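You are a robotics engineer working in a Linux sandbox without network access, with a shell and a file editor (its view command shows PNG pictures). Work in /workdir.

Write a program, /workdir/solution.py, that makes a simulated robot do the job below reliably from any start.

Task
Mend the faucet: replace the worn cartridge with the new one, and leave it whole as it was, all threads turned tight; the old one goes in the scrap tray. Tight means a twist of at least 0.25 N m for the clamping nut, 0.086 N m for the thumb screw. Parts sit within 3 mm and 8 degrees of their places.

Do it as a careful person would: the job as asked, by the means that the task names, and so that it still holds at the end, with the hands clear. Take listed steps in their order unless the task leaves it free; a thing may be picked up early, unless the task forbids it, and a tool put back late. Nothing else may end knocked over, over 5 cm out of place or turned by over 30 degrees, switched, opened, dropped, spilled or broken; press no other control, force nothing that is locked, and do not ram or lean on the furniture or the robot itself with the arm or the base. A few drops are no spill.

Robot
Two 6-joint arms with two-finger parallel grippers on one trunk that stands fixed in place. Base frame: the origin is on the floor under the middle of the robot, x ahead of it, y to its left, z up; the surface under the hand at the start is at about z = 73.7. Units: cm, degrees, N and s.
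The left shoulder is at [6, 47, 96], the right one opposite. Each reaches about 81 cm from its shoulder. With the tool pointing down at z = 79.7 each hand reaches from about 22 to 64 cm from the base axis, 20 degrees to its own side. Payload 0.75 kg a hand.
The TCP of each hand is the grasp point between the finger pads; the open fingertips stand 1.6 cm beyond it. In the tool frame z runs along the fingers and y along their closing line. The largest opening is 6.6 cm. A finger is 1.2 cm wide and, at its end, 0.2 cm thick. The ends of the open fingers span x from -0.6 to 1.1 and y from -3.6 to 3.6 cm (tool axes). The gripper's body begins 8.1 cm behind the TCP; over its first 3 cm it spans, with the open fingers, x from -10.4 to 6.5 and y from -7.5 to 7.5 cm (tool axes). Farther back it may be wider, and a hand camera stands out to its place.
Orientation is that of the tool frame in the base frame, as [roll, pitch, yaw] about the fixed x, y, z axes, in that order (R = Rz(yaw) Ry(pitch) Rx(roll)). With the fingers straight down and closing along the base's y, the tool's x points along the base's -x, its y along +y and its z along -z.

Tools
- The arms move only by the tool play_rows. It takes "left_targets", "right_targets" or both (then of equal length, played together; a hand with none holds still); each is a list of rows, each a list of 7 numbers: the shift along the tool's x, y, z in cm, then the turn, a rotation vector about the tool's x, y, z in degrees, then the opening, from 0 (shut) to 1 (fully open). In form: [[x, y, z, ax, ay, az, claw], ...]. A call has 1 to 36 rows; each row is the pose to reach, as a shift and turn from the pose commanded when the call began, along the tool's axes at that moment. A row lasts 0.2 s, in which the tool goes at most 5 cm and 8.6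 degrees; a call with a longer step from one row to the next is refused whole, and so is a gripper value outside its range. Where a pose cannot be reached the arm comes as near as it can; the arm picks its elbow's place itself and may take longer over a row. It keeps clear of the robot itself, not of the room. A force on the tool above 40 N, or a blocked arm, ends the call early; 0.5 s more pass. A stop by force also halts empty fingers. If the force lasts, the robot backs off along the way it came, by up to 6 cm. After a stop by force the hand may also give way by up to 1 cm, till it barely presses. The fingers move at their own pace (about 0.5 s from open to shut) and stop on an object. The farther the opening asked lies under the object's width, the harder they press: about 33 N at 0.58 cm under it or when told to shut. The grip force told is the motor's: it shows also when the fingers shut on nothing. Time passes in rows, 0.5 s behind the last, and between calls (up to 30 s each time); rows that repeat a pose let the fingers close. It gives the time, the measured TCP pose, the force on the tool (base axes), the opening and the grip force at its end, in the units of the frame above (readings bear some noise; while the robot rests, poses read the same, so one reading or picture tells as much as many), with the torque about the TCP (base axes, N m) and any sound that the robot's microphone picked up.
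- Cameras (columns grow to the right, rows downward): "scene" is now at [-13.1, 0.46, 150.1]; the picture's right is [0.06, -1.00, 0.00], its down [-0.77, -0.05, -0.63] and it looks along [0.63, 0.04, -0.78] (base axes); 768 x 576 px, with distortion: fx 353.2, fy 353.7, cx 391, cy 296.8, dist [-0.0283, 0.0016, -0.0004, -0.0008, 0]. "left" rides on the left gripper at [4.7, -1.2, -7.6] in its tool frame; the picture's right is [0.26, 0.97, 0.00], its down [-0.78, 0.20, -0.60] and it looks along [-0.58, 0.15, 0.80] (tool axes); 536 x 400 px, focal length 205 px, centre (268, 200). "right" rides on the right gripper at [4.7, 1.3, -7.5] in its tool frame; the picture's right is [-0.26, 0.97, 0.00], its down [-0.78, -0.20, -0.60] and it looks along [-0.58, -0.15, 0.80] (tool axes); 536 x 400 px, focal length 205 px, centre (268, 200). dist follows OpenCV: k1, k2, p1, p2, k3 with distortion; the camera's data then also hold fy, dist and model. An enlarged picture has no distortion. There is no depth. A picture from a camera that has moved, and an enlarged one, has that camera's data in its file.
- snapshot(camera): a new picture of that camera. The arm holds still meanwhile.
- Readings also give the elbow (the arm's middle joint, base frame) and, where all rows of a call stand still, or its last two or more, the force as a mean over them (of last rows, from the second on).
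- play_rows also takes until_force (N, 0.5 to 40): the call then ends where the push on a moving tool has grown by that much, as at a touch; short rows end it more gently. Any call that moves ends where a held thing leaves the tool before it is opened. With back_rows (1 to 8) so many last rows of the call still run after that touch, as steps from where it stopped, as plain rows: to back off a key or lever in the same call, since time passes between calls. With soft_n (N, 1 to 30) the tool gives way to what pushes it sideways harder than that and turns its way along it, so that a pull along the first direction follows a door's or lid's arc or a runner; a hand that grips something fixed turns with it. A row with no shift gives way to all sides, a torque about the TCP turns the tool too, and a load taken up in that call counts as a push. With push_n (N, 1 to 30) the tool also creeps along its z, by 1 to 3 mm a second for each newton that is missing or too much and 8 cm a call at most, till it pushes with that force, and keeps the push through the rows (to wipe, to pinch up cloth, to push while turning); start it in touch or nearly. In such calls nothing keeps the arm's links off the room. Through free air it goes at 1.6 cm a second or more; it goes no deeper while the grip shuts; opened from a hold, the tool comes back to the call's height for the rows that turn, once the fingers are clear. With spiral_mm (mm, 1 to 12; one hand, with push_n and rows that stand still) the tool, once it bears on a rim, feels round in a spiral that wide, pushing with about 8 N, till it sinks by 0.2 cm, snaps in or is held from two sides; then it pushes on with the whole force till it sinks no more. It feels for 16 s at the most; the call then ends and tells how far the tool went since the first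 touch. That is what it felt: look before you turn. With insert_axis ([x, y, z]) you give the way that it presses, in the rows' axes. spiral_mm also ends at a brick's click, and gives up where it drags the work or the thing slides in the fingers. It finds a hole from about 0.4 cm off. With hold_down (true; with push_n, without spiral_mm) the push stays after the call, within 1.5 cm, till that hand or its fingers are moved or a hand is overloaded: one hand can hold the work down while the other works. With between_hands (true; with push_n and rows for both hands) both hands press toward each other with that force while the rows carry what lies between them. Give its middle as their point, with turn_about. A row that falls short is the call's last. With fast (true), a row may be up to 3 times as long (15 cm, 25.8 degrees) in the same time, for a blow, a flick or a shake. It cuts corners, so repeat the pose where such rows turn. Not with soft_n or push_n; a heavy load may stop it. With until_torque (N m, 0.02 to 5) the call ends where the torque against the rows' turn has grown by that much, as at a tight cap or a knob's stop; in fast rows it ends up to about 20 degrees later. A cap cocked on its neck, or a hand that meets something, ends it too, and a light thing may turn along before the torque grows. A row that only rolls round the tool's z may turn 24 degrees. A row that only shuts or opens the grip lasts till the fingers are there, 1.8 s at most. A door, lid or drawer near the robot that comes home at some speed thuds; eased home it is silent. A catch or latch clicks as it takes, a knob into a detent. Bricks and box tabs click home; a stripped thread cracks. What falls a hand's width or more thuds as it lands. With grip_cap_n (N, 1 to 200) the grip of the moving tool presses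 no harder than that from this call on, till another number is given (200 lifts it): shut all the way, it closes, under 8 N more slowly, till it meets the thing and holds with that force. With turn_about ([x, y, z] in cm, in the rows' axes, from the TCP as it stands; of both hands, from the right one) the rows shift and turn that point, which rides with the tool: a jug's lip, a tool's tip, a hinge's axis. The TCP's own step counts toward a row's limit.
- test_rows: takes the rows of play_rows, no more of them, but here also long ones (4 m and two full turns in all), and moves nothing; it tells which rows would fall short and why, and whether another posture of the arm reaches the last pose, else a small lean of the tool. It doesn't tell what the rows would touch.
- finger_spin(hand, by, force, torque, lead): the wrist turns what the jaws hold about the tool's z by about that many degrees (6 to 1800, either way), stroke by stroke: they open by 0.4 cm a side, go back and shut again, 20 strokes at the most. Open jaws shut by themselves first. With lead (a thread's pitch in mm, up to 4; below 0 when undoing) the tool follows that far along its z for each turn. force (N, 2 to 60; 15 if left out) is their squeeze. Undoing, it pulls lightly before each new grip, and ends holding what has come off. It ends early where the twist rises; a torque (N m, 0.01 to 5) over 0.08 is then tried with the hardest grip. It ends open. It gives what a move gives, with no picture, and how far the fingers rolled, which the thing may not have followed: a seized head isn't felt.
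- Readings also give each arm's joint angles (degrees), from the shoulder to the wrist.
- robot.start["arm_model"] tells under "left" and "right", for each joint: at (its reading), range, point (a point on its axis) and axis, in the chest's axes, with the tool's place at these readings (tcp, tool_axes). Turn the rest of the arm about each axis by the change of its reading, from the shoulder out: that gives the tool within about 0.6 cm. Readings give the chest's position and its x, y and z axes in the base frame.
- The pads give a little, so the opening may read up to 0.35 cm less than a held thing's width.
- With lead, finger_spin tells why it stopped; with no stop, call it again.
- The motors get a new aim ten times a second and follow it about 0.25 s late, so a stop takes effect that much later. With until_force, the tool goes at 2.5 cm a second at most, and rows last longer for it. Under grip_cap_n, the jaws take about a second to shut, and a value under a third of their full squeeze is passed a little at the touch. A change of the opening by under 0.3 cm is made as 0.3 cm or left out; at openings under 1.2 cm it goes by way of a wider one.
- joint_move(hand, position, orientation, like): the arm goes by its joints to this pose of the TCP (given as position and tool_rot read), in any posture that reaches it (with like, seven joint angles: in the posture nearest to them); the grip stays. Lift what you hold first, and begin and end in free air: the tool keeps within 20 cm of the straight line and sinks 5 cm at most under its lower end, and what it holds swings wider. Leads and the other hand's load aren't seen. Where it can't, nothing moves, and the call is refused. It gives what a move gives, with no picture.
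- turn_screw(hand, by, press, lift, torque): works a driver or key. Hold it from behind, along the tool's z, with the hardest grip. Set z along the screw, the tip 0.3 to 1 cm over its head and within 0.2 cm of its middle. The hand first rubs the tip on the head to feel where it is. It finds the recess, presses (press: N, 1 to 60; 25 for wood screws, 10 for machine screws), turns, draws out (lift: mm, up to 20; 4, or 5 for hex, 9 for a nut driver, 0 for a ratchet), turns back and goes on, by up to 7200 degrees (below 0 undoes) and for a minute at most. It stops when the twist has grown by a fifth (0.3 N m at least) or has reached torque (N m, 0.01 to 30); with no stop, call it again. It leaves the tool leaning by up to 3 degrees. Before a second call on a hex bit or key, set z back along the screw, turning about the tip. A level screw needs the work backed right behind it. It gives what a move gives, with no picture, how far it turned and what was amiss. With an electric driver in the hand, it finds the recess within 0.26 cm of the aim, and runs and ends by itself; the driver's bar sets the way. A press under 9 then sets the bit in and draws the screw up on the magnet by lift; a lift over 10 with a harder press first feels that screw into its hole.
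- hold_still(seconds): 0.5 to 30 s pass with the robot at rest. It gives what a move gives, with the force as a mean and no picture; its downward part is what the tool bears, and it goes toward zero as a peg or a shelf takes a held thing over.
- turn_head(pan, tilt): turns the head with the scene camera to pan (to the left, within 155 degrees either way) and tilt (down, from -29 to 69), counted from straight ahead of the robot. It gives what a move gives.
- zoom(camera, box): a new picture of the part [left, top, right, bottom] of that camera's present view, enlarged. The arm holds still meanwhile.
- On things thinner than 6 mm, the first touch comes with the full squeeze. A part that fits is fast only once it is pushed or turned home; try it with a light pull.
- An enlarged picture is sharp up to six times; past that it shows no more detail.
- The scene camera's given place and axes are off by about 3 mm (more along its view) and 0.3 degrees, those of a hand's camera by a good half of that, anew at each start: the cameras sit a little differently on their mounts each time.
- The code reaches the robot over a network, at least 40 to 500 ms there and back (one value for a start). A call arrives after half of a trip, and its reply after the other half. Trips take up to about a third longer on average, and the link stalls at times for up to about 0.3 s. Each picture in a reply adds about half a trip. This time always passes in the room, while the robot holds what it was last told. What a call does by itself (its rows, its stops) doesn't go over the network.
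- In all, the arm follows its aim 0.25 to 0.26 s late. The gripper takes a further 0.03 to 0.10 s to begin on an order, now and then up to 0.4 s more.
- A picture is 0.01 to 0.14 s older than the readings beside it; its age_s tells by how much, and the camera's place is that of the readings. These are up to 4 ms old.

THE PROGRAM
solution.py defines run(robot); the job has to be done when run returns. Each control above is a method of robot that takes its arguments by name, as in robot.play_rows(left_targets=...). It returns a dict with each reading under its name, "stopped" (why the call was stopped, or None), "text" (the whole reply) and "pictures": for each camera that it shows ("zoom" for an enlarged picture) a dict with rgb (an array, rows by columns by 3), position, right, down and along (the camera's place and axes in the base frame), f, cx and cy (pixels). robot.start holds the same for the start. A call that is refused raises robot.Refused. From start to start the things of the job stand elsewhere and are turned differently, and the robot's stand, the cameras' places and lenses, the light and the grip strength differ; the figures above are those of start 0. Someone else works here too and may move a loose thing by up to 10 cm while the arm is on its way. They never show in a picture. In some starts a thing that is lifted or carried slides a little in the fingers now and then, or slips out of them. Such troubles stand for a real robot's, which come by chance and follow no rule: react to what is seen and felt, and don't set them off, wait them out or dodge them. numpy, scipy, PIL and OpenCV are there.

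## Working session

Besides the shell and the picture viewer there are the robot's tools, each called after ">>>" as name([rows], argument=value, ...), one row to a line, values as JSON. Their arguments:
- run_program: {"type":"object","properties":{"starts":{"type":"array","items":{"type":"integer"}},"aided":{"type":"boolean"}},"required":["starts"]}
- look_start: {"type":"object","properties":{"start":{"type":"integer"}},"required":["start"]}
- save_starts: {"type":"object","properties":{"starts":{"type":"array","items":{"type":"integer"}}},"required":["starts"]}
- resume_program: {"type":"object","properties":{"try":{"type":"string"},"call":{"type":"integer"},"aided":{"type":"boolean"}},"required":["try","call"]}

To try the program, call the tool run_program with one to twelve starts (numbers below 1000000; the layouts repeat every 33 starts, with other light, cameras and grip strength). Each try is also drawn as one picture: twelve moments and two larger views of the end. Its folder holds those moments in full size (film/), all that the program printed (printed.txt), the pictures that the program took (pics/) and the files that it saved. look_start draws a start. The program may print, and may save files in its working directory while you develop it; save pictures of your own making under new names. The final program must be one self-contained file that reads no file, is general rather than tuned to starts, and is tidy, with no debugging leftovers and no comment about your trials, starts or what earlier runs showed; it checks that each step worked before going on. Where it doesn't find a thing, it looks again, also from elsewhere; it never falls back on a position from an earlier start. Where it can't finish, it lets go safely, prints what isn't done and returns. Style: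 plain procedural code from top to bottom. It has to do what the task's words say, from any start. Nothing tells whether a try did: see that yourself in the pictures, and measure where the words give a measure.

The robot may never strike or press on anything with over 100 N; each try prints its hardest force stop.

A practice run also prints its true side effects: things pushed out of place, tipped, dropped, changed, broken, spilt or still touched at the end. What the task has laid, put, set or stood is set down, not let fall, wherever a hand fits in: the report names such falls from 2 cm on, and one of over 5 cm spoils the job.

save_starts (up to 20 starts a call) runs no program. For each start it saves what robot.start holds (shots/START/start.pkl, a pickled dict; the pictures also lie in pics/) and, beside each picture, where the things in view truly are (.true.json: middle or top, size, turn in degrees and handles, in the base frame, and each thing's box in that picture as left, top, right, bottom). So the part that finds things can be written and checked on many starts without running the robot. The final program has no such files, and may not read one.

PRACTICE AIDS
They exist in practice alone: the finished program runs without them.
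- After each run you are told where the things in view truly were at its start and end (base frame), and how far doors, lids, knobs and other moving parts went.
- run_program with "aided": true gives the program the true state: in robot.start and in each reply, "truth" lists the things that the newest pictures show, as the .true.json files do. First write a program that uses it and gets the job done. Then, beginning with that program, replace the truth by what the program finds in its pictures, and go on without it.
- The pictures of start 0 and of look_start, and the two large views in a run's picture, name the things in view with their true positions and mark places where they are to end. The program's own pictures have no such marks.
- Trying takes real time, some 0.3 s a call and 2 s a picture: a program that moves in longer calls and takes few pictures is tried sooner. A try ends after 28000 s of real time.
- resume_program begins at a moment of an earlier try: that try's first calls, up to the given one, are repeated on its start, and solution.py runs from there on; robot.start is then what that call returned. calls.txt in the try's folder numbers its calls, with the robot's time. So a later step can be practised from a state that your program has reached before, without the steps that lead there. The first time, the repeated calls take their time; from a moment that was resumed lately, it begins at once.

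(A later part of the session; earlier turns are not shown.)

```bash
cd /workdir && wc -l src/*.py && cat src/a_geom.py src/b_shapes.py src/d_arm.py
```

```text
  118 src/a_geom.py
   59 src/b_shapes.py
  162 src/c_fit.py
  172 src/d_arm.py
  103 src/e_look.py
  245 src/f_find.py
  252 src/g_plan.py
  373 src/h_steps.py
  218 src/i_job.py
 1702 total
from functools import lru_cache
from itertools import islice
from types import SimpleNamespace

import cv2
import numpy as np
from scipy import ndimage
from scipy.optimize import least_squares
from scipy.spatial import ConvexHull, KDTree
from scipy.spatial.transform import Rotation

UP = np.array([0.0, 0.0, 1.0])


class Mishap(Exception):
    """A step went wrong in a way that another try may mend."""


class Stuck(Exception):
    """The job can't go on."""


# ---------------------------------------------------------------- geometry (cm, degrees; a pose is a 4 x 4 matrix)

def turn(vector):
    return cv2.Rodrigues(np.radians(np.asarray(vector, float)))[0]


def turn_of(matrix):
    return Rotation.from_matrix(matrix[:3, :3]).as_rotvec(degrees=True)


def frame(place=(0, 0, 0), axes=np.eye(3)):
    pose = np.eye(4)
    pose[:3, :3], pose[:3, 3] = axes, place
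    return pose


def upright(place, yaw=0.0):
    return frame(place, turn([0, 0, yaw]))


def inverse(pose):
    return frame(-pose[:3, :3].T @ pose[:3, 3], pose[:3, :3].T)


def apply(pose, points):
    return np.asarray(points, float) @ pose[:3, :3].T + pose[:3, 3]


def raised(pose, height):
    return frame(UP * height) @ pose


def turned(pose, vector, centre):
    return frame(centre, turn(vector)) @ frame(-np.asarray(centre)) @ pose


def yaw_of(pose):
    return float(np.degrees(np.arctan2(pose[1, 0], pose[0, 0])))


def tilt_of(pose):
    return float(np.degrees(np.arccos(np.clip(pose[2, 2], -1, 1))))


def levelled(pose, height):
    """A pose that is nearly upright made quite so, about the point at this height on its axis."""
    return upright(apply(pose, UP * height) - UP * height, yaw_of(pose)) if tilt_of(pose) < 7 else pose


def wrap(angle, period=360.0):
    return (angle + period / 2) % period - period / 2


def length(vector):
    return float(np.linalg.norm(vector))


# ---------------------------------------------------------------- shapes: convex solids with the edges that a camera sees

def segment(a, b, gap):
    a, b = np.asarray(a, float), np.asarray(b, float)
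    count = max(1, int(round(length(b - a) / gap)))
    points = a + np.outer((np.arange(count) + 0.5) / count, b - a)
    return np.hstack([points, np.tile((b - a) / length(b - a), (count, 1))])


def circle(radius, z, gap, x=0.0, y=0.0):
    a = np.linspace(0, 2 * np.pi, max(10, int(2 * np.pi * radius / gap)), endpoint=False)
    return np.column_stack([x + radius * np.cos(a), y + radius * np.sin(a), z + 0 * a, -np.sin(a), np.cos(a), 0 * a])


def solid(corners, edges=(), profile=(), gap=0.2):
    corners = np.asarray(corners, float).reshape(-1, 3)
    planes = np.unique(ConvexHull(corners).equations.round(5), axis=0) if len(corners) else None
    return {"corners": corners, "planes": planes, "edges": np.vstack([np.zeros((0, 6)), *edges]), "profile": profile, "gap": gap}


def box(xs, ys, zs, gap=0.2, pose=np.eye(4)):
    corners = apply(pose, [[x, y, z] for x in xs for y in ys for z in zs])
    return solid(corners, [segment(corners[i], corners[i | bit], gap) for i in range(8) for bit in (1, 2, 4) if not i & bit])


def lathe(profile, creases=None, gap=0.2):
    rims = profile if creases is None else [profile[i] for i in creases]
    corners = np.vstack([circle(r, z, r / 4)[:, :3] for r, z in profile])
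    return solid(corners, [circle(r, z, gap) for r, z in rims], profile, gap)


def mark(radius, z, x=0.0, y=0.0, gap=0.2):
    return solid([], [circle(radius, z, gap, x, y)])


def lifted(shape, z):
    return [dict(piece, corners=piece["corners"] + UP * z, edges=piece["edges"] + [0, 0, z, 0, 0, 0],
                 planes=None if piece["planes"] is None else piece["planes"] @ frame(-UP * z),
                 profile=[(r, h + z) for r, h in piece["profile"]]) for piece in shape]


# ---------------------------------------------------------------- the things of the job
# Each frame has z up along the thing's axis. The spout and the handle point along -x, the cartridge's two lugs along y.

STAND = [box((-7.5, 7.5), (-10, 10), (3.59, 6.13), 0.4),
         box((-9.91, 9.91), (6.02, 10), (0.1, 3.59), 0.4), box((-9.91, 9.91), (-10, -6.02), (0.1, 3.59), 0.4),
         lathe([(2.86, 6.13), (2.86, 6.655)], [1], 0.3), lathe([(2.567, 6.85), (2.567, 13.395)], [1], 0.3),
         solid([[x, y, z - drop] for x, z in ((-2, 10.49), (-11, 10.89)) for y in (-1.58, 1.58) for drop in (0, 1.6)],
               [segment([-3, y, 9.99], [-10, y, 10.29], 0.4) for y in (-1.58, 1.58)]),
         lathe([(1.836, 13.395), (1.836, 14.56)]), mark(1.545, 14.56)]
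HANDLE_SECTION = [(-0.915, 0.3), (0.915, 0.3), (-0.6, 0), (0.6, 0), (-0.6, 0.6), (0.6, 0.6)]
CARTRIDGE = [lathe([(1.51, 0), (1.51, 3.17)]), lathe([(1.0, 3.17), (1.0, 4.29)]),
             box((-0.49, 0.49), (-0.49, 0.49), (4.29, 6.6), 0.12), mark(0.21, 6.6),
             box((-0.27, 0.27), (-1.83, -1.3), (1.245, 1.98), 0.12), box((-0.27, 0.27), (1.3, 1.83), (1.245, 1.98), 0.12)]
SHAPE = {
    "worn cartridge": CARTRIDGE,
    "new cartridge": CARTRIDGE,
    "nut": [lathe([(2.228, 0), (2.228, 2.357), (2.1, 2.484)], [0, 2]), mark(1.106, 2.484), mark(1.86, 0)],
    "dome": [lathe([(2.562, 0)] + [(1.579 + 0.983 * np.cos(a), 2.627 + 0.983 * np.sin(a)) for a in np.linspace(0, np.pi / 2, 10)], [0]),
             mark(1.232, 3.61), mark(2.35, 0)],
    "lever": [lathe([(1.964, 0), (1.964, 2.19), (1.749, 2.406)]),
              mark(0.18, 2.406, -1.21, 0.605), mark(0.18, 2.406, -1.21, -0.605), mark(0.25, 2.406),
              solid([[x, y, z - drop] for x, z in ((-1.7, 1.89), (-8.47, 3.05)) for y, drop in HANDLE_SECTION],
                    [segment([-1.7, y, 1.89 - drop], [-8.47, y, 3.05 - drop], 0.3) for y, drop in HANDLE_SECTION[:4]])],
    "screw": [lathe([(0.88, 0), (0.88, 1.237), (0.805, 1.313)], [0, 2], 0.12), lathe([(0.2, -1.2), (0.2, 0)], [0])],
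    "block": [box((-2.25, 2.25), (-3.5, 3.5), (0, 2.2)), mark(0.3, 2.2, gap=0.08)],
}
SEAT = {"worn cartridge": 12.6, "new cartridge": 12.6, "nut": 13.71, "dome": 13.4, "lever": 17.25, "screw": 19.66}
LYING = [(90, roll) for roll in (0, 40, 140, 180, 220, 320)]
RESTS = {"worn cartridge": [(0, 0), *LYING], "new cartridge": [(0, 0), *LYING],  # ways to rest: tipped about y, rolled about the axis
         "nut": [(0, 0), (90, 0), (180, 0)], "dome": [(0, 0), (90, 0), (180, 0)], "screw": [(90, 0), (180, 0)],
         "lever": [(0, 0), (-20, 0), (184, 0), (90, 97), (90, -97)], "block": [(0, 0)]}
TRAY = [box((-6.5, 6.5), (-5, 5), (0, 0.4), 1), box((-6.5, 6.5), (-5, -4.7), (0, 2.8)), box((-6.5, 6.5), (4.7, 5), (0, 2.8)),
        box((-6.5, -6.2), (-5, 5), (0, 2.8)), box((6.2, 6.5), (-5, 5), (0, 2.8))]
LEAFLET = [solid([[z * 0.51 + x, y, z] for x in (0, 0.1) for y in np.linspace(-21, 21, 22) for z in np.linspace(0, 26.5, 16)],
                 [box((0, 0.1), (-21, 21), (0, 29.7), 1, frame(axes=turn([0, 27, 0])))["edges"]])]
PLINTH = [box((8, 18.2), (-60, 60), (80, 84), 0.3)]  # the robot's own, in the base frame


def faucet_shape(parts):
    """The stand with these parts on it, each given with its height over its seat."""
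    return STAND + [piece for name, height in parts.items() for piece in lifted(SHAPE[name], SEAT[name] + height)]


@lru_cache
def finger_shape(width):
    blade = [(x, y, 1.65) for x in (-0.65, 0.68) for y in (-0.03, 0.3)] + [(x, y, -4.3) for x in (-2.1, 2.1) for y in (-0.03, 3)]
    root = [(x, y, z) for x in (-3, 3) for y in (0.6, 3.2) for z in (-4.3, -8)]
    return [solid([[x, side * (width / 2 + y), z] for x, y, z in corners]) for corners in (blade, root) for side in (-1, 1)]


@lru_cache
def hand_shape(width):
    return finger_shape(width) + [box((-10.9, 7), (-8, 8), (-22, -7.6)), box((3, 7), (-3.2, 3.2), (-10, -6.3))]


def points_of(shape, pose):
    return apply(pose, np.vstack([np.vstack([piece["corners"], piece["edges"][::3, :3]]) for piece in shape]))


# ---------------------------------------------------------------- the arms
# arm.aim is the commanded pose and arm.angles are the joints as read. arm.errors tell how the arm truly differs:
# six joint offsets, a shift of its foot, and a shift and turn of its camera. All other poses are true ones.

FULL_WIDTH = 6.6
FLANGE = turn([0, 90, 0])
STIFFNESS = np.array([75.0, 460, 400, 18, 65, 18])  # N cm per degree
USUAL_LAG = np.array([[-0.15, -1.7, -0.85, -0.15, -0.2, -0.25], [0.15, -0.3, -0.05, 0.15, 0.15, 0.2]])  # of each joint, either way
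LAG_SPREAD = np.array([0.25, 1.1, 1.3, 0.55, 0.6, 0.6])


def chain(arm, angles):
    """The tool's pose at these joint angles, and each joint's axis and place."""
    axes, place, joints = np.eye(3), arm.shoulder, []
    for angle, axis, link in zip(angles, (2, 1, 1, 0, 1, 0), (0, arm.links[0], arm.links[1], 0, 0, arm.links[2])):
        joints.append((axes[:, axis], place))
        axes = axes @ turn(np.eye(3)[axis] * angle)
        place = place + axes[:, 0] * link
    return frame(place, axes @ FLANGE), joints


def leverage(arm, angles):
    """How far the tool rises for a radian of each joint."""
    tool, joints = chain(arm, angles)
    return np.array([np.cross(axis, tool[:3, 3] - place)[2] for axis, place in joints])


def joint_angles(arm, pose):
    upper, fore, hand = arm.links
    wrist = pose[:3, 3] - hand * pose[:3, 2] - arm.shoulder
    elbow = np.arccos(np.clip((wrist @ wrist - upper ** 2 - fore ** 2) / (2 * upper * fore), -1, 1))
    lift = np.arctan2(wrist[2], np.hypot(*wrist[:2])) + np.arctan2(fore * np.sin(elbow), upper + fore * np.cos(elbow))
    heading = np.arctan2(wrist[1], wrist[0])
    rest = turn([0, np.degrees(lift - elbow), 0]) @ turn([0, 0, -np.degrees(heading)]) @ pose[:3, :3] @ FLANGE.T
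    return np.degrees([heading, -lift, elbow, np.arctan2(rest[1, 0], -rest[2, 0]),
                       np.arccos(np.clip(rest[0, 0], -1, 1)), np.arctan2(rest[0, 1], rest[0, 2])])


def make_arm(robot, side):
    model = robot.start["arm_model"][side]
    chest = frame(robot.start["chest position"], np.transpose(robot.start["chest axes"]))
    corners = apply(chest, [model["point"][1], model["point"][3], model["point"][5], model["tcp"]])
    arm = SimpleNamespace(robot=robot, side=side, shoulder=corners[0], links=np.linalg.norm(np.diff(corners, axis=0), axis=1),
                          errors=np.zeros(15), sightings=[], opening=FULL_WIDTH, aim=None, held=None, hold=None, span=0,
                          snapped=False, sought=None, view=robot.start["pictures"][side], lag=USUAL_LAG.copy())
    note(arm, robot.start)
    tool, joints = chain(arm, arm.angles)
    arm.camera = arm.mount = inverse(tool) @ camera_pose(robot.start["pictures"][side])
    arm.limits = np.array([sorted(angle + np.sign(axis @ chest[:3, :3] @ model["axis"][j]) * (np.array(model["range"][j]) - model["at"][j]))
                           for j, angle, (axis, _) in zip((0, 1, 3, 4, 5, 6), arm.angles, joints)]).T
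    return arm


def note(arm, reply):
    axes = Rotation.from_euler("xyz", reply[arm.side + "_tool_rot"], degrees=True).as_matrix()
    arm.angles = joint_angles(arm, frame(reply[arm.side + "_position"], axes))
    arm.width, arm.torque = reply[arm.side + "_grip_width"], np.array(reply[arm.side + "_torque"])
    arm.posture = list(reply[arm.side + "_joint angles"])
    arm.snapped |= "snap" in (reply.get("heard") or "")
    return reply


def true_pose(arm, angles, errors):
    return frame(errors[6:9]) @ chain(arm, angles + errors[:6])[0]


def tool_pose(arm):
    return true_pose(arm, arm.angles, arm.errors)


def angles_for(arm, pose):
    return joint_angles(arm, frame(-arm.errors[6:9]) @ pose) - arm.errors[:6]


def reaches(arm, pose):
    angles = angles_for(arm, pose)
    return angles[2] > 24 and angles[4] > 20 and (angles > arm.limits[0] + 4).all() and (angles < arm.limits[1] - 4).all()


def heading_to(arm, place):
    return float(np.degrees(np.arctan2(place[1] - arm.shoulder[1], place[0] - arm.shoulder[0])))


def pointing_down(place, yaw=0.0, lean=0.0):
    """The tool facing along yaw with its camera behind it, and its fingers swung forward from the vertical by lean."""
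    return frame(place, turn([0, 0, yaw]) @ turn([0, 180 - lean, 0]))


def swing_to(arm, pose):
    """Go by the joints, after which the commanded pose is known."""
    arm.aim = chain(arm, angles_for(arm, pose) + arm.lag.mean(axis=0))[0]
    note(arm, arm.robot.joint_move(hand=arm.side, position=arm.aim[:3, 3].tolist(), like=arm.posture,
                                   orientation=Rotation.from_matrix(arm.aim[:3, :3]).as_euler("xyz", degrees=True).tolist()))


def between(start, goal, step, swing):
    """Poses on the straight way to the goal, at most step cm and swing degrees apart."""
    shift, rotation = goal[:3, 3] - start[:3, 3], turn_of(inverse(start) @ goal)
    count = max(1, int(np.ceil(max(length(shift) / step, length(rotation) / swing))))
    return [frame(start[:3, 3] + shift * k / count, start[:3, :3] @ turn(rotation * k / count)) for k in range(1, count + 1)]


def has_lost(arm):
    return arm.held and arm.width < 0.6 * arm.span


def play_rows(arm, aims, **options):
    """Command these poses in one call; tells whether the robot let all of them run."""
    rows = [np.r_[step[:3, 3], turn_of(step), arm.opening / FULL_WIDTH] for step in inverse(arm.aim) @ aims]
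    stopped = note(arm, arm.robot.play_rows(**{arm.side + "_targets": np.round(rows, 6).tolist()}, **options))["stopped"]
    arm.aim = aims[-1]
    if stopped:
        swing_to(arm, tool_pose(arm))
    return not stopped


def play(arm, aims):
    """Command any number of poses one after the other; tells whether the robot let all of them run."""
    aims = [pose for a, b in zip([arm.aim] + aims, aims) for pose in between(a, b, 6, 24)]
    for first in range(0, len(aims), 36):
        done = play_rows(arm, aims[first:first + 36], fast=True)
        if has_lost(arm):
            raise Mishap(f"the {arm.held} slipped out of the fingers")
        if not done:
            return False
    return True


def follow(arm, path, push=None):
    """Lead the tool along these poses, commanding each joint ahead by the lag that its friction and load give it.

    With push, the tool may be in touch and bears down by that many newtons; without, the lags are learnt anew at the end.
    """
    last, way, aims = arm.angles, np.zeros(6), []
    for pose in path:
        angles = angles_for(arm, pose)
        way, last = np.clip(way + (angles - last) / 0.08, -1, 1), angles
        order = angles + arm.lag.mean(axis=0) + way * (arm.lag[1] - arm.lag[0]) / 2
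        if push:
            order -= push * leverage(arm, angles) / STIFFNESS
        aims.append(chain(arm, order)[0])
    start = arm.angles  # dev
    done = play(arm, aims + aims[-1:])
    TRACE.append((arm.side, start, last, way, order, arm.angles, push, len(path), len(LOG) + BASE))  # dev
    if push is None:
        if not done:
            raise Mishap("the arm met something on its way")
        for j in np.flatnonzero((abs(way) == 1) & (abs(last - arm.angles) < 1.5)):
            arm.lag[int(way[j] > 0), j] += 0.6 * (last - arm.angles)[j]
        arm.lag = np.clip(arm.lag, USUAL_LAG - LAG_SPREAD, USUAL_LAG + LAG_SPREAD)


def move(arm, goal, step=3.0, push=None):
    follow(arm, between(tool_pose(arm), goal, step, 10), push)


def settle(arm, goal, within=0.08):
    for attempt in range(7):
        miss = length((tool_pose(arm) - goal)[:3, 3] * [1, 1, 0.5])
        if miss < within and length(turn_of(inverse(goal) @ tool_pose(arm))) < 0.8:
            return
        if attempt > 1 and miss > 0.3 or attempt == 6: print("   settle", attempt, (tool_pose(arm) - goal)[:3, 3])  # dev
        if miss > 0.5 and attempt > 2:
            raise Mishap("something holds the hand up")
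        move(arm, goal, 1.0)


def set_grip(arm, opening, force=200):
    arm.opening = opening
    play_rows(arm, [arm.aim] * 2, grip_cap_n=force)
```

```bash
cd /workdir && cat src/g_plan.py src/i_job.py
```

```text
# ---------------------------------------------------------------- choosing grips and ways

ROUND = ("nut", "dome", "screw")
TIP = {"worn cartridge": 4.85, "new cartridge": 4.85, "nut": 0.55, "dome": 0.7, "lever": 0.45, "screw": 0.4}  # fingertips over the foot
WIDTH = {"worn cartridge": 0.98, "new cartridge": 0.98, "nut": 4.42, "dome": 5.05, "lever": 3.8, "screw": 1.74}
LEANS = (0, 10, 18, 25, 32, 38, 44, 50, 58, 66)
WAISTS = {"worn cartridge": (2.5, 5.8), "new cartridge": (2.5, 5.8), "nut": (1.4,), "dome": (1.6,), "lever": (0.4, 1.2), "screw": (0.7, 1.15)}


def open_width(width):
    return min(width + (1.5 if width < 3.5 else 2.2), FULL_WIDTH)


def grip_on(name, yaw, lean, height=None):
    """The tool's pose in the part's frame, with the middle of the pads on the part's axis."""
    height = height or TIP[name] + 0.6 * np.cos(np.radians(lean)) + abs(np.sin(np.radians(lean)))
    return pointing_down(UP * height, yaw, lean) @ frame([0, 0, -1])


def width_in(name, grip):
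    """How wide a part is between the pads: by its ends, by the cartridge's body, or as it is usually taken."""
    if abs(grip[2, 1]) > 0.7:
        return SHAPE[name][0]["corners"][:, 2].max()
    return 3.2 if "cartridge" in name and apply(grip, [0, 0, 1])[2] < 3.5 else WIDTH[name]


@lru_cache
def usual_grips(name):
    """Grips on a standing part, each with its drawback; those on the lever keep clear of its handle."""
    leans = (*LEANS, *np.negative(LEANS[1:6]))
    if name != "lever":
        return [(3 * (lean < 0), grip_on(name, yaw, lean)) for lean in leans for yaw in range(0, 360, 20 if name in ROUND else 90)]
    grips = [(3 * (lean < 0) + 4 * (abs(yaw) > 40), grip_on(name, side + yaw, lean)) for lean in leans for side in (0, 180) for yaw in range(-44, 45, 11)]
    hand, points = hand_shape(open_width(WIDTH[name])), points_of(SHAPE[name], np.eye(4))
    return [(drawback, grip) for drawback, grip in grips if clearance(hand, grip, points[points[:, 0] < -4]) > 0.45]


def rescue_grips(name, source):
    """Grips from above on a fallen part, each with its drawback: the nearer to its top the hand is, the sooner it can be stood up."""
    grips = [grip_on(name, yaw, lean, height) for height in WAISTS[name] for lean in range(-175, 181, 5) for yaw in range(0, 360, 15)]
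    if name in ("nut", "dome", "lever"):
        middle = SHAPE[name][0]["corners"][:, 2].max() / 2
        grips += [upright(UP * middle, yaw) @ frame([0, -1, 0], turn([-90, 0, 0]) @ turn([0, 0, roll])) for yaw in range(0, 360, 15) for roll in (0, 180)]
    points, result = points_of(SHAPE[name], source), []
    for grip in [grip for grip in grips if tilt_of(source @ grip) > 115 and abs((source @ grip)[2, 1]) < 0.7]:
        tool, width = source @ grip, width_in(name, grip)
        if points_of(finger_shape(open_width(width)), tool)[:, 2].min() > points[:, 2].min() - 0.05 and clearance(finger_shape(width + 0.7), tool, points) > 0:
            result.append(((180 - tilt_of(grip)) / 5 + 12 * abs(tool[2, 1]) + 10 * abs(grip[2, 1]) + (width < 1), grip))
    return sorted(result, key=lambda item: item[0])


def seat_of(job, name):
    return raised(job.faucet, SEAT[name])


def place_on_faucet(job, name):
    return raised(seat_of(job, name), job.mounted[name])


def faucet_top(job):
    return points_of(faucet_shape(job.mounted), job.faucet)[:, 2].max()


def obstacles(job, but=None):
    return np.vstack([job.clutter] + [points_of(shape, pose) for shape, pose in known_things(job) if pose is not job.loose.get(but)])


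def clearance(shape, pose, points):
    local = apply(inverse(pose), points).T
    return min((piece["planes"][:, :3] @ local + piece["planes"][:, 3:]).max(axis=0).min() for piece in shape if piece["planes"] is not None)


def strain(job, arm, hand, tool, points, rise):
    """How awkward it is to work at this pose and to rise from it; infinite where that can't be done."""
    lowest = apply(tool, np.vstack([piece["corners"] for piece in hand[2:]]))[:, 2].min()
    if lowest < job.faucet[2, 3] + 0.5 or not reaches(arm, tool) or not reaches(arm, raised(tool, rise)):
        return np.inf
    room = min(clearance(hand, raised(tool, height), points) for height in (0, rise / 2, rise))
    if room < 0.1:
        return np.inf
    angles, spread = angles_for(arm, tool), length((tool[:3, 3] - arm.shoulder)[:2])
    return (angles[5] / 110) ** 4 + (angles[3] / 45) ** 2 + (180 - tilt_of(tool)) / 20 + 1 / (room + 0.3) + 20 / angles[2] + (32 / spread) ** 6


def rise_from(job, name, pose):
    """How far the hand rises straight up from a part's place: clear of what lies under it where it sits on the faucet."""
    if length((pose - job.faucet)[:2, 3]) > 1:
        return 6.0
    return {"nut": 6.7, "dome": 7.0}.get(name, 3.2)


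def easiest(job, arm, name, grip, poses, points):
    """Of these poses of a part, the one that is the easiest with this grip, as (strain, pose)."""
    hand = hand_shape(open_width(width_in(name, grip)))
    choices = [(strain(job, arm, hand, pose @ grip, points, rise_from(job, name, pose)), pose) for pose in poses]
    return min([(np.inf, None)] + choices, key=lambda item: item[0])


def plan_grip(job, arms, name, source, targets=None):
    """The arm and grip that take a part the most easily from source, and on to one of the targets if any are given."""
    points, best = obstacles(job, name), (np.inf, None)
    for drawback, grip in rescue_grips(name, source) if tilt_of(source) > 30 else usual_grips(name):
        least = drawback + (180 - tilt_of(source @ grip) + (180 - tilt_of(grip) if targets else 0)) / 20
        for arm in arms if least < best[0] else ():
            total = drawback + easiest(job, arm, name, grip, [source], points)[0]
            if targets and total < best[0]:
                total += easiest(job, arm, name, grip, targets, points)[0]
            best = min(best, (total, (arm, grip)), key=lambda item: item[0])
    return best[1]


def plan_strokes(job, arm, name):
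    """The least lean that leaves the hand room to turn a threaded part, and the yaws between which it can go."""
    place, points = place_on_faucet(job, name), obstacles(job)
    middle = round(heading_to(arm, place[:3, 3]) - yaw_of(place))
    choices = []
    for lean in LEANS:
        ends = [middle, middle]
        for end, way in enumerate((-5, 5)):
            while abs(ends[end] - middle) < 90 and easiest(job, arm, name, grip_on(name, ends[end] + way, lean), [place], points)[0] < np.inf:
                ends[end] += way
        choices.append((lean, *ends))
    if not any(high - low >= 20 for _, low, high in choices):
        raise Stuck(f"the hand has no room to turn the {name}")
    return max(choices, key=lambda item: min(item[2] - item[1], 80) - item[0])


def goals_of(job, name):
    """The poses in which a part may end: in the middle of the scrap tray, or on its seat."""
    if name == "worn cartridge":
        return resting_poses(name, apply(job.tray, UP * 0.4))
    return [seat_of(job, name) @ upright(0, yaw) for yaw in range(0, 360, {"lever": 360, "new cartridge": 180}.get(name, 20))]


def block_goals(job):
    return [job.loose["block"] @ upright(UP * 2.2, yaw) for yaw in range(0, 360, 20)]


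def free_spots(job, arm, toward, tilt):
    """Poses on bare table, well apart from other things, in which the arm can set down what it holds; the best first.

    The part is tipped by tilt in the way that makes the hand lean less.
    """
    points, shape = obstacles(job), SHAPE[arm.held]
    hinge = np.cross(UP, arm.hold[2, :3]) + 0.01 * arm.hold[1, :3]
    tipped = frame(axes=turn(tilt * hinge / length(hinge)))
    tipped = raised(tipped, -points_of(shape, tipped)[:, 2].min())
    gaps = np.minimum(ndimage.distance_transform_edt(job.bare) * CELL + 1, KDTree(points[:, :2]).query(GRID[..., :2])[0])
    places, rooms = GRID[::3, ::3].reshape(-1, 3) + UP * job.faucet[2, 3], gaps[::3, ::3].ravel()
    costs = np.linalg.norm((places - toward)[:, :2], axis=1) / 10 + 50 / np.clip(rooms, 1, 9)
    for index in (index for index in costs.argsort() if rooms[index] > (6 if tilt else 3)):
        facing = heading_to(arm, places[index]) - yaw_of(tipped @ inverse(arm.hold)) + 180
        poses = [upright(places[index], facing + yaw) @ tipped for yaw in range(-120, 121, 30)]
        poses = [pose for pose in poses if reaches(arm, pose @ inverse(arm.hold)) and at_places(gaps, points_of(shape, pose)).min() > 1.5]
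        choices = [easiest(job, arm, arm.held, inverse(arm.hold), [pose], points) for pose in poses]
        for effort, pose in sorted(choices, key=lambda item: item[0])[:3]:
            if effort < 7:
                rooms[np.linalg.norm(places - places[index], axis=1) < 4] = 0
                yield pose


def no_lower_than(arm, pose, level):
    """The pose raised to this level, and drawn in as far as the arm's length then asks."""
    pose, inward = raised(pose, max(level - pose[2, 3], 0)), np.r_[arm.shoulder[:2] - pose[:2, 3], 0]
    while angles_for(arm, pose)[2] < 15:
        pose = frame(0.3 * inward / length(inward)) @ pose
    return pose


def way_across(arm, start, goal, level):
    """The tool's way by the joints from over the start to over the goal, no lower than this level."""
    ends = [no_lower_than(arm, pose, level) for pose in (start, goal)]
    first, last = (angles_for(arm, pose) for pose in ends)
    count = int(max(length((ends[1] - ends[0])[:3, 3]) / 3, abs(last - first).max() / 12) * (2 if arm.held else 1)) + 2
    shares = (1 - np.cos(np.linspace(0, np.pi, count + 1))) / 2
    return [no_lower_than(arm, true_pose(arm, first + (last - first) * share, arm.errors), level) for share in shares]


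def travel(job, arm, goal):
    """Go to the goal, crossing on the lowest level that is well clear of everything; a load is carried as low as it can be."""
    start, points = tool_pose(arm), obstacles(job)
    bodies = [(hand_shape(arm.width), np.eye(4))] + ([(shape_of(job, arm.held), arm.hold)] if arm.held else [])
    floor = job.faucet[2, 3] + 7.5 + max(pose[2, 3] - points_of(shape, pose @ at)[:, 2].min() for shape, at in bodies for pose in (start, goal))

    def is_clear(pose, gap):
        return all(clearance(shape, pose @ at, points) > gap for shape, at in bodies)

    for level in floor + np.arange(22):
        across = way_across(arm, start, goal, level)
        if all(is_clear(pose, 1.5) for pose in across):
            break
    heights = np.array([pose[2, 3] for pose in [start, *across, goal]])
    for k, pose in enumerate(across if arm.held else (), 1):
        while heights[k] > floor + 0.5 and is_clear(raised(pose, heights[k] - 1 - pose[2, 3]), 2):
            heights[k] -= 1
    heights = ndimage.maximum_filter(np.minimum(np.maximum.accumulate(heights), np.maximum.accumulate(heights[::-1])[::-1]), 3)
    corners = [start, *(raised(pose, height - pose[2, 3]) for pose, height in zip(across, heights[1:])), goal]
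    follow(arm, [pose for a, b in zip(corners, corners[1:]) for pose in between(a, b, 2.5 if arm.held else 3, 20)])


def rest_pose(arm):
    return pointing_down(arm.shoulder + [24, 0, 14])


def park(job, arm):
    if length((tool_pose(arm) - rest_pose(arm))[:3, 3]) > 5:
        travel(job, arm, rest_pose(arm))


def calibrate(job, arm):
    """Look at the faucet from as near as is safe, with the wrist rolled in three ways."""
    centre, hand, points = apply(job.faucet, UP * 16), hand_shape(FULL_WIDTH), obstacles(job)
    for roll in (0, -60, 60, -30, 30, 0):
        nearest = 9 if arm.sightings else 13
        poses = [pointing_down(centre, heading_to(arm, centre), lean) @ frame([0, 0, -distance], turn([0, 0, roll]))
                 for distance in range(nearest, 40, 3) for lean in LEANS]
        poses = [pose for pose in poses if reaches(arm, raised(pose, 1)) and clearance(hand, pose, points) > nearest / 4]
        if poses and len(arm.sightings) < 3:
            travel(job, arm, poses[0])
            sight(job, arm)
    if arm is job.worker and len(arm.sightings) < 2:
        raise Stuck("the hand's camera doesn't make out the faucet")


def take_turn(job, arm):
    """Make way for this arm, and get to know it if it hasn't worked yet."""
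    for other in job.arms.values():
        if other is not arm:
            park(job, other)
    if not arm.sightings:
        calibrate(job, arm)


def look_around(job, place):
    """Views of the table: by the head with the arms out of the way, then by the hands, from near this place outward."""
    for arm in job.arms.values():
        park(job, arm)
    for aside in (0, -30, 30):
        yield scene_view(job, pan_to(place) + aside)
    if job.faucet is None:
        return
    spots = sorted([[x, y] for x in (24, 40, 56) for y in range(-40, 61, 20)], key=lambda spot: length(spot - place[:2]))
    for spot in [place[:2]] + spots:
        hand, points = hand_shape(FULL_WIDTH), obstacles(job)
        choices = [(arm, upright([*spot, job.faucet[2, 3] + height], heading_to(arm, spot)) @ pointing_down([-back, 0, 0], 0, lean))
                   for back in (3, 10) for arm in (job.worker, job.helper) for lean in (0, 15, 30) for height in (19, 26)]
        for arm, pose in [(arm, pose) for arm, pose in choices if not arm.held and reaches(arm, pose) and clearance(hand, pose, points) > 2.5][:1]:
            take_turn(job, arm)
            travel(job, arm, pose)
            yield hand_view(arm)


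# ---------------------------------------------------------------- the steps of the job; each tells whether it is done

def survey(job, name):
    """Find the faucet, the leaflet, the bare table, the scrap tray, the spare part and the drilled block."""
    job.faucet, job.loose = None, {}
    for view in look_around(job, np.array([38, 9, ROUGH_LEVEL])):
        job.faucet = find_faucet(job, view)
        if job.faucet is not None:
            job.worker, job.helper = sorted(job.arms.values(), key=lambda arm: length((arm.shoulder - job.faucet[:3, 3])[:2]))
            job.leaflet = find_leaflet(job, view)
            job.bare, job.clutter = map_table(job, view)
            locate_tray(job)
            locate(job, name)
            locate_block(job)
            job.clutter = map_table(job, view)[1]
            return True
    raise Stuck("the faucet isn't to be found")


def holder(job, name):
    return next((arm for arm in job.arms.values() if arm.held == name), None)


def clear_round(job, name):
    """Move the other loose parts that lie close to this one away from it."""
    for other, pose in list(job.loose.items()):
        plan = other not in (name, "block") and length((pose - job.loose[name])[:2, 3]) < 10 and plan_grip(job, job.arms.values(), other, pose)
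        if plan:
            pick_up(job, plan[0], other, plan[1])
            lay_down(job, plan[0], pose[:3, 3])


def find_missing(job, name):
    if holder(job, name) is None and name not in job.mounted and name not in job.loose:
        locate(job, name)


def stand_up(job, arm):
    """Set a part that had fallen over down on its foot, or else in such a way that the next grip can."""
    name = arm.held

    def is_handy(spot):
        plan = plan_grip(job, job.arms.values(), name, spot)
        return plan and tilt_of(plan[1]) > 118

    lay_down(job, arm, arm.shoulder * [1, 0.6, 1] + [40, 0, 0], is_handy)
    forget(job, name)


def fetch(job, name, arms, goals):
    """Get a part into a hand, if possible so that one of these arms can take it on to a goal; gives the arm that has it."""
    find_missing(job, name)
    if name in job.mounted:
        take_off(job, name, goals)
    elif name in job.loose:
        fallen = tilt_of(job.loose[name]) > 30 and name not in ("screw", "worn cartridge")
        plan = not fallen and plan_grip(job, arms, name, job.loose[name], goals) or plan_grip(job, job.arms.values(), name, job.loose[name])
        if not plan:
            clear_round(job, name)
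            forget(job, name)
            raise Mishap(f"the {name} lies out of reach")
        pick_up(job, plan[0], name, plan[1])
        if fallen:
            stand_up(job, plan[0])
            raise Mishap(f"the {name} had fallen over")
    return holder(job, name)


def deliver(job, name, goals, arms, put):
    """Take a part to its goal, or else to a place from which one of these arms can take it there; tells whether it has arrived."""
    arm = fetch(job, name, arms, goals)
    goal = easiest(job, arm, name, inverse(arm.hold), goals, obstacles(job))[1]
    if goal is not None and any(arm is other for other in arms) and put(job, arm, goal):
        return True
    lay_down(job, arm, [28, 0, 0], lambda spot: plan_grip(job, arms, name, spot, goals))
    return False


def stow(job, name):
    """Undo the screw and stand it in the drilled block; where no hand gets it there, it is left to ride in the lever."""
    unscrew(job, job.worker, name)
    find_missing(job, name)
    goals = locate_block(job) and block_goals(job)
    if name in job.mounted and not (goals and plan_grip(job, job.arms.values(), name, place_on_faucet(job, name), goals)):
        return True
    return deliver(job, name, goals, job.arms.values(), stand_in_block) if goals else install(job, name)


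def remove(job, name):
    """Take a part off the faucet and lay it aside."""
    find_missing(job, name)
    if name not in job.loose or job.loose[name][2, 3] > job.faucet[2, 3] + 5:
        lay_down(job, fetch(job, name, [job.worker], None), (job.faucet[:3, 3] + job.worker.shoulder + [40, 0, 0]) / 2)
    return True


def is_in_tray(job, name):
    return name in job.loose and within_tray(job, apply(job.loose[name], UP * 2.5), 1)


def scrap(job, name):
    """Set a part down in the scrap tray; one that has fallen into it is left only if the fingers can't get at it."""
    find_missing(job, name)
    return job.tries > 5 and is_in_tray(job, name) or deliver(job, name, goals_of(job, name), job.arms.values(), set_down)


def check_scrap(job, name):
    """Look whether a part is still in the scrap tray, and put it back if it isn't."""
    if job.tries == 0:
        forget(job, name)
    locate_tray(job)
    find_missing(job, name)
    return is_in_tray(job, name) or scrap(job, name)


def check_seat(job, name, allowed):
    """Have the head look whether a part sits in its place, at most this high over it."""
    park(job, job.worker)
    error = seat_error(job, name)
    if error is None:
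        unmount(job, name)
        job.last_seen = job.faucet[:3, 3]
        raise Mishap(f"the {name} isn't on the faucet")
    if error[0] < allowed and (name != "lever" or abs(error[1]) < 6):
        return True
    mount(job, name, error[0])
    return False


def install(job, name):
    arms = job.arms.values() if name == "screw" else [job.worker]
    if name not in job.mounted and not deliver(job, name, goals_of(job, name), arms, put_on):
        return False
    if not check_seat(job, name, SEATED[name]):
        take_off(job, name)
        raise Mishap(f"the {name} didn't sit right")
    return True


def tighten(job, name):
    if name not in job.mounted and not install(job, name):
        return False
    if not screw_in(job, job.worker, name):
        take_off(job, name)
        raise Mishap(f"the {name} didn't get tight")
    return name == "screw" or check_seat(job, name, 0.33)


STEPS = [(survey, "new cartridge"), (stow, "screw"), (remove, "lever"), (remove, "dome"), (remove, "nut"), (scrap, "worn cartridge"),
         (install, "new cartridge"), (tighten, "nut"), (install, "dome"), (install, "lever"), (tighten, "screw"),
         (check_scrap, "worn cartridge")]


def take_stock(job):
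    """After a mishap: note what has left the fingers, let go of what is still on the faucet, and look for what wasn't there."""
    for arm in job.arms.values():
        missed, arm.sought = arm.sought, None
        if has_lost(arm):
            arm.held, job.last_seen = None, tool_pose(arm)[:3, 3]
            set_grip(arm, FULL_WIDTH)
        elif arm.held in job.mounted:
            release(arm)
        elif missed in job.mounted:
            check_seat(job, missed, SEATED.get(missed, 0.5))


def persist(job, step, name):
    """Try a step till it has worked."""
    for job.tries in range(14):
        try:
            checkpoint(job, step.__name__ + " " + name)  # dev
            take_stock(job)
            if step(job, name):
                return
        except (Mishap, job.robot.Refused) as mishap:
            print(f"Trying again: {mishap}")
            tell("[%d] MISHAP %s" % (len(LOG) + BASE, mishap))  # dev
    raise Stuck("too many tries failed")


def withdraw(job):
    """Set down whatever a hand still holds, and take both arms out of the way."""
    for arm in 2 * list(job.arms.values()):
        try:
            take_stock(job)
            if arm.held:
                lay_down(job, arm, tool_pose(arm)[:3, 3])
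            park(job, arm)
        except (Mishap, Stuck, job.robot.Refused) as trouble:
            print(f"The {arm.side} arm isn't out of the way yet: {trouble}")


def new_job(robot):
    return SimpleNamespace(robot=robot, arms={side: make_arm(robot, side) for side in ("left", "right")}, worker=None, helper=None,
                           faucet=None, tray=None, leaflet=None, bare=None, clutter=np.zeros((0, 3)), loose={}, done=0, tries=0,
                           mounted=dict.fromkeys(["worn cartridge", "nut", "dome", "lever", "screw"], 0.0),
                           screw_in_lever=True, last_seen=np.array([24, 3, ROUGH_LEVEL]))


def run(robot):
    job = new_job(robot)
    if BASE: job = restore(robot)  # dev
    JOB[:] = [job]  # dev
    try:
        for arm in job.arms.values():
            if BASE: break  # dev
            swing_to(arm, rest_pose(arm))
        for step, name in STEPS[job.done:]:
            persist(job, step, name)
            job.done += 1
        print("The faucet is mended, and the worn cartridge is in the scrap tray.")
    except (Stuck, robot.Refused) as trouble:
        print(f"Giving up: {trouble}")
        tell("STUCK", trouble)  # dev
        print("Not done:", ", ".join(f"{step.__name__} the {name}" for step, name in STEPS[max(job.done, 1):]))
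    withdraw(job)
```

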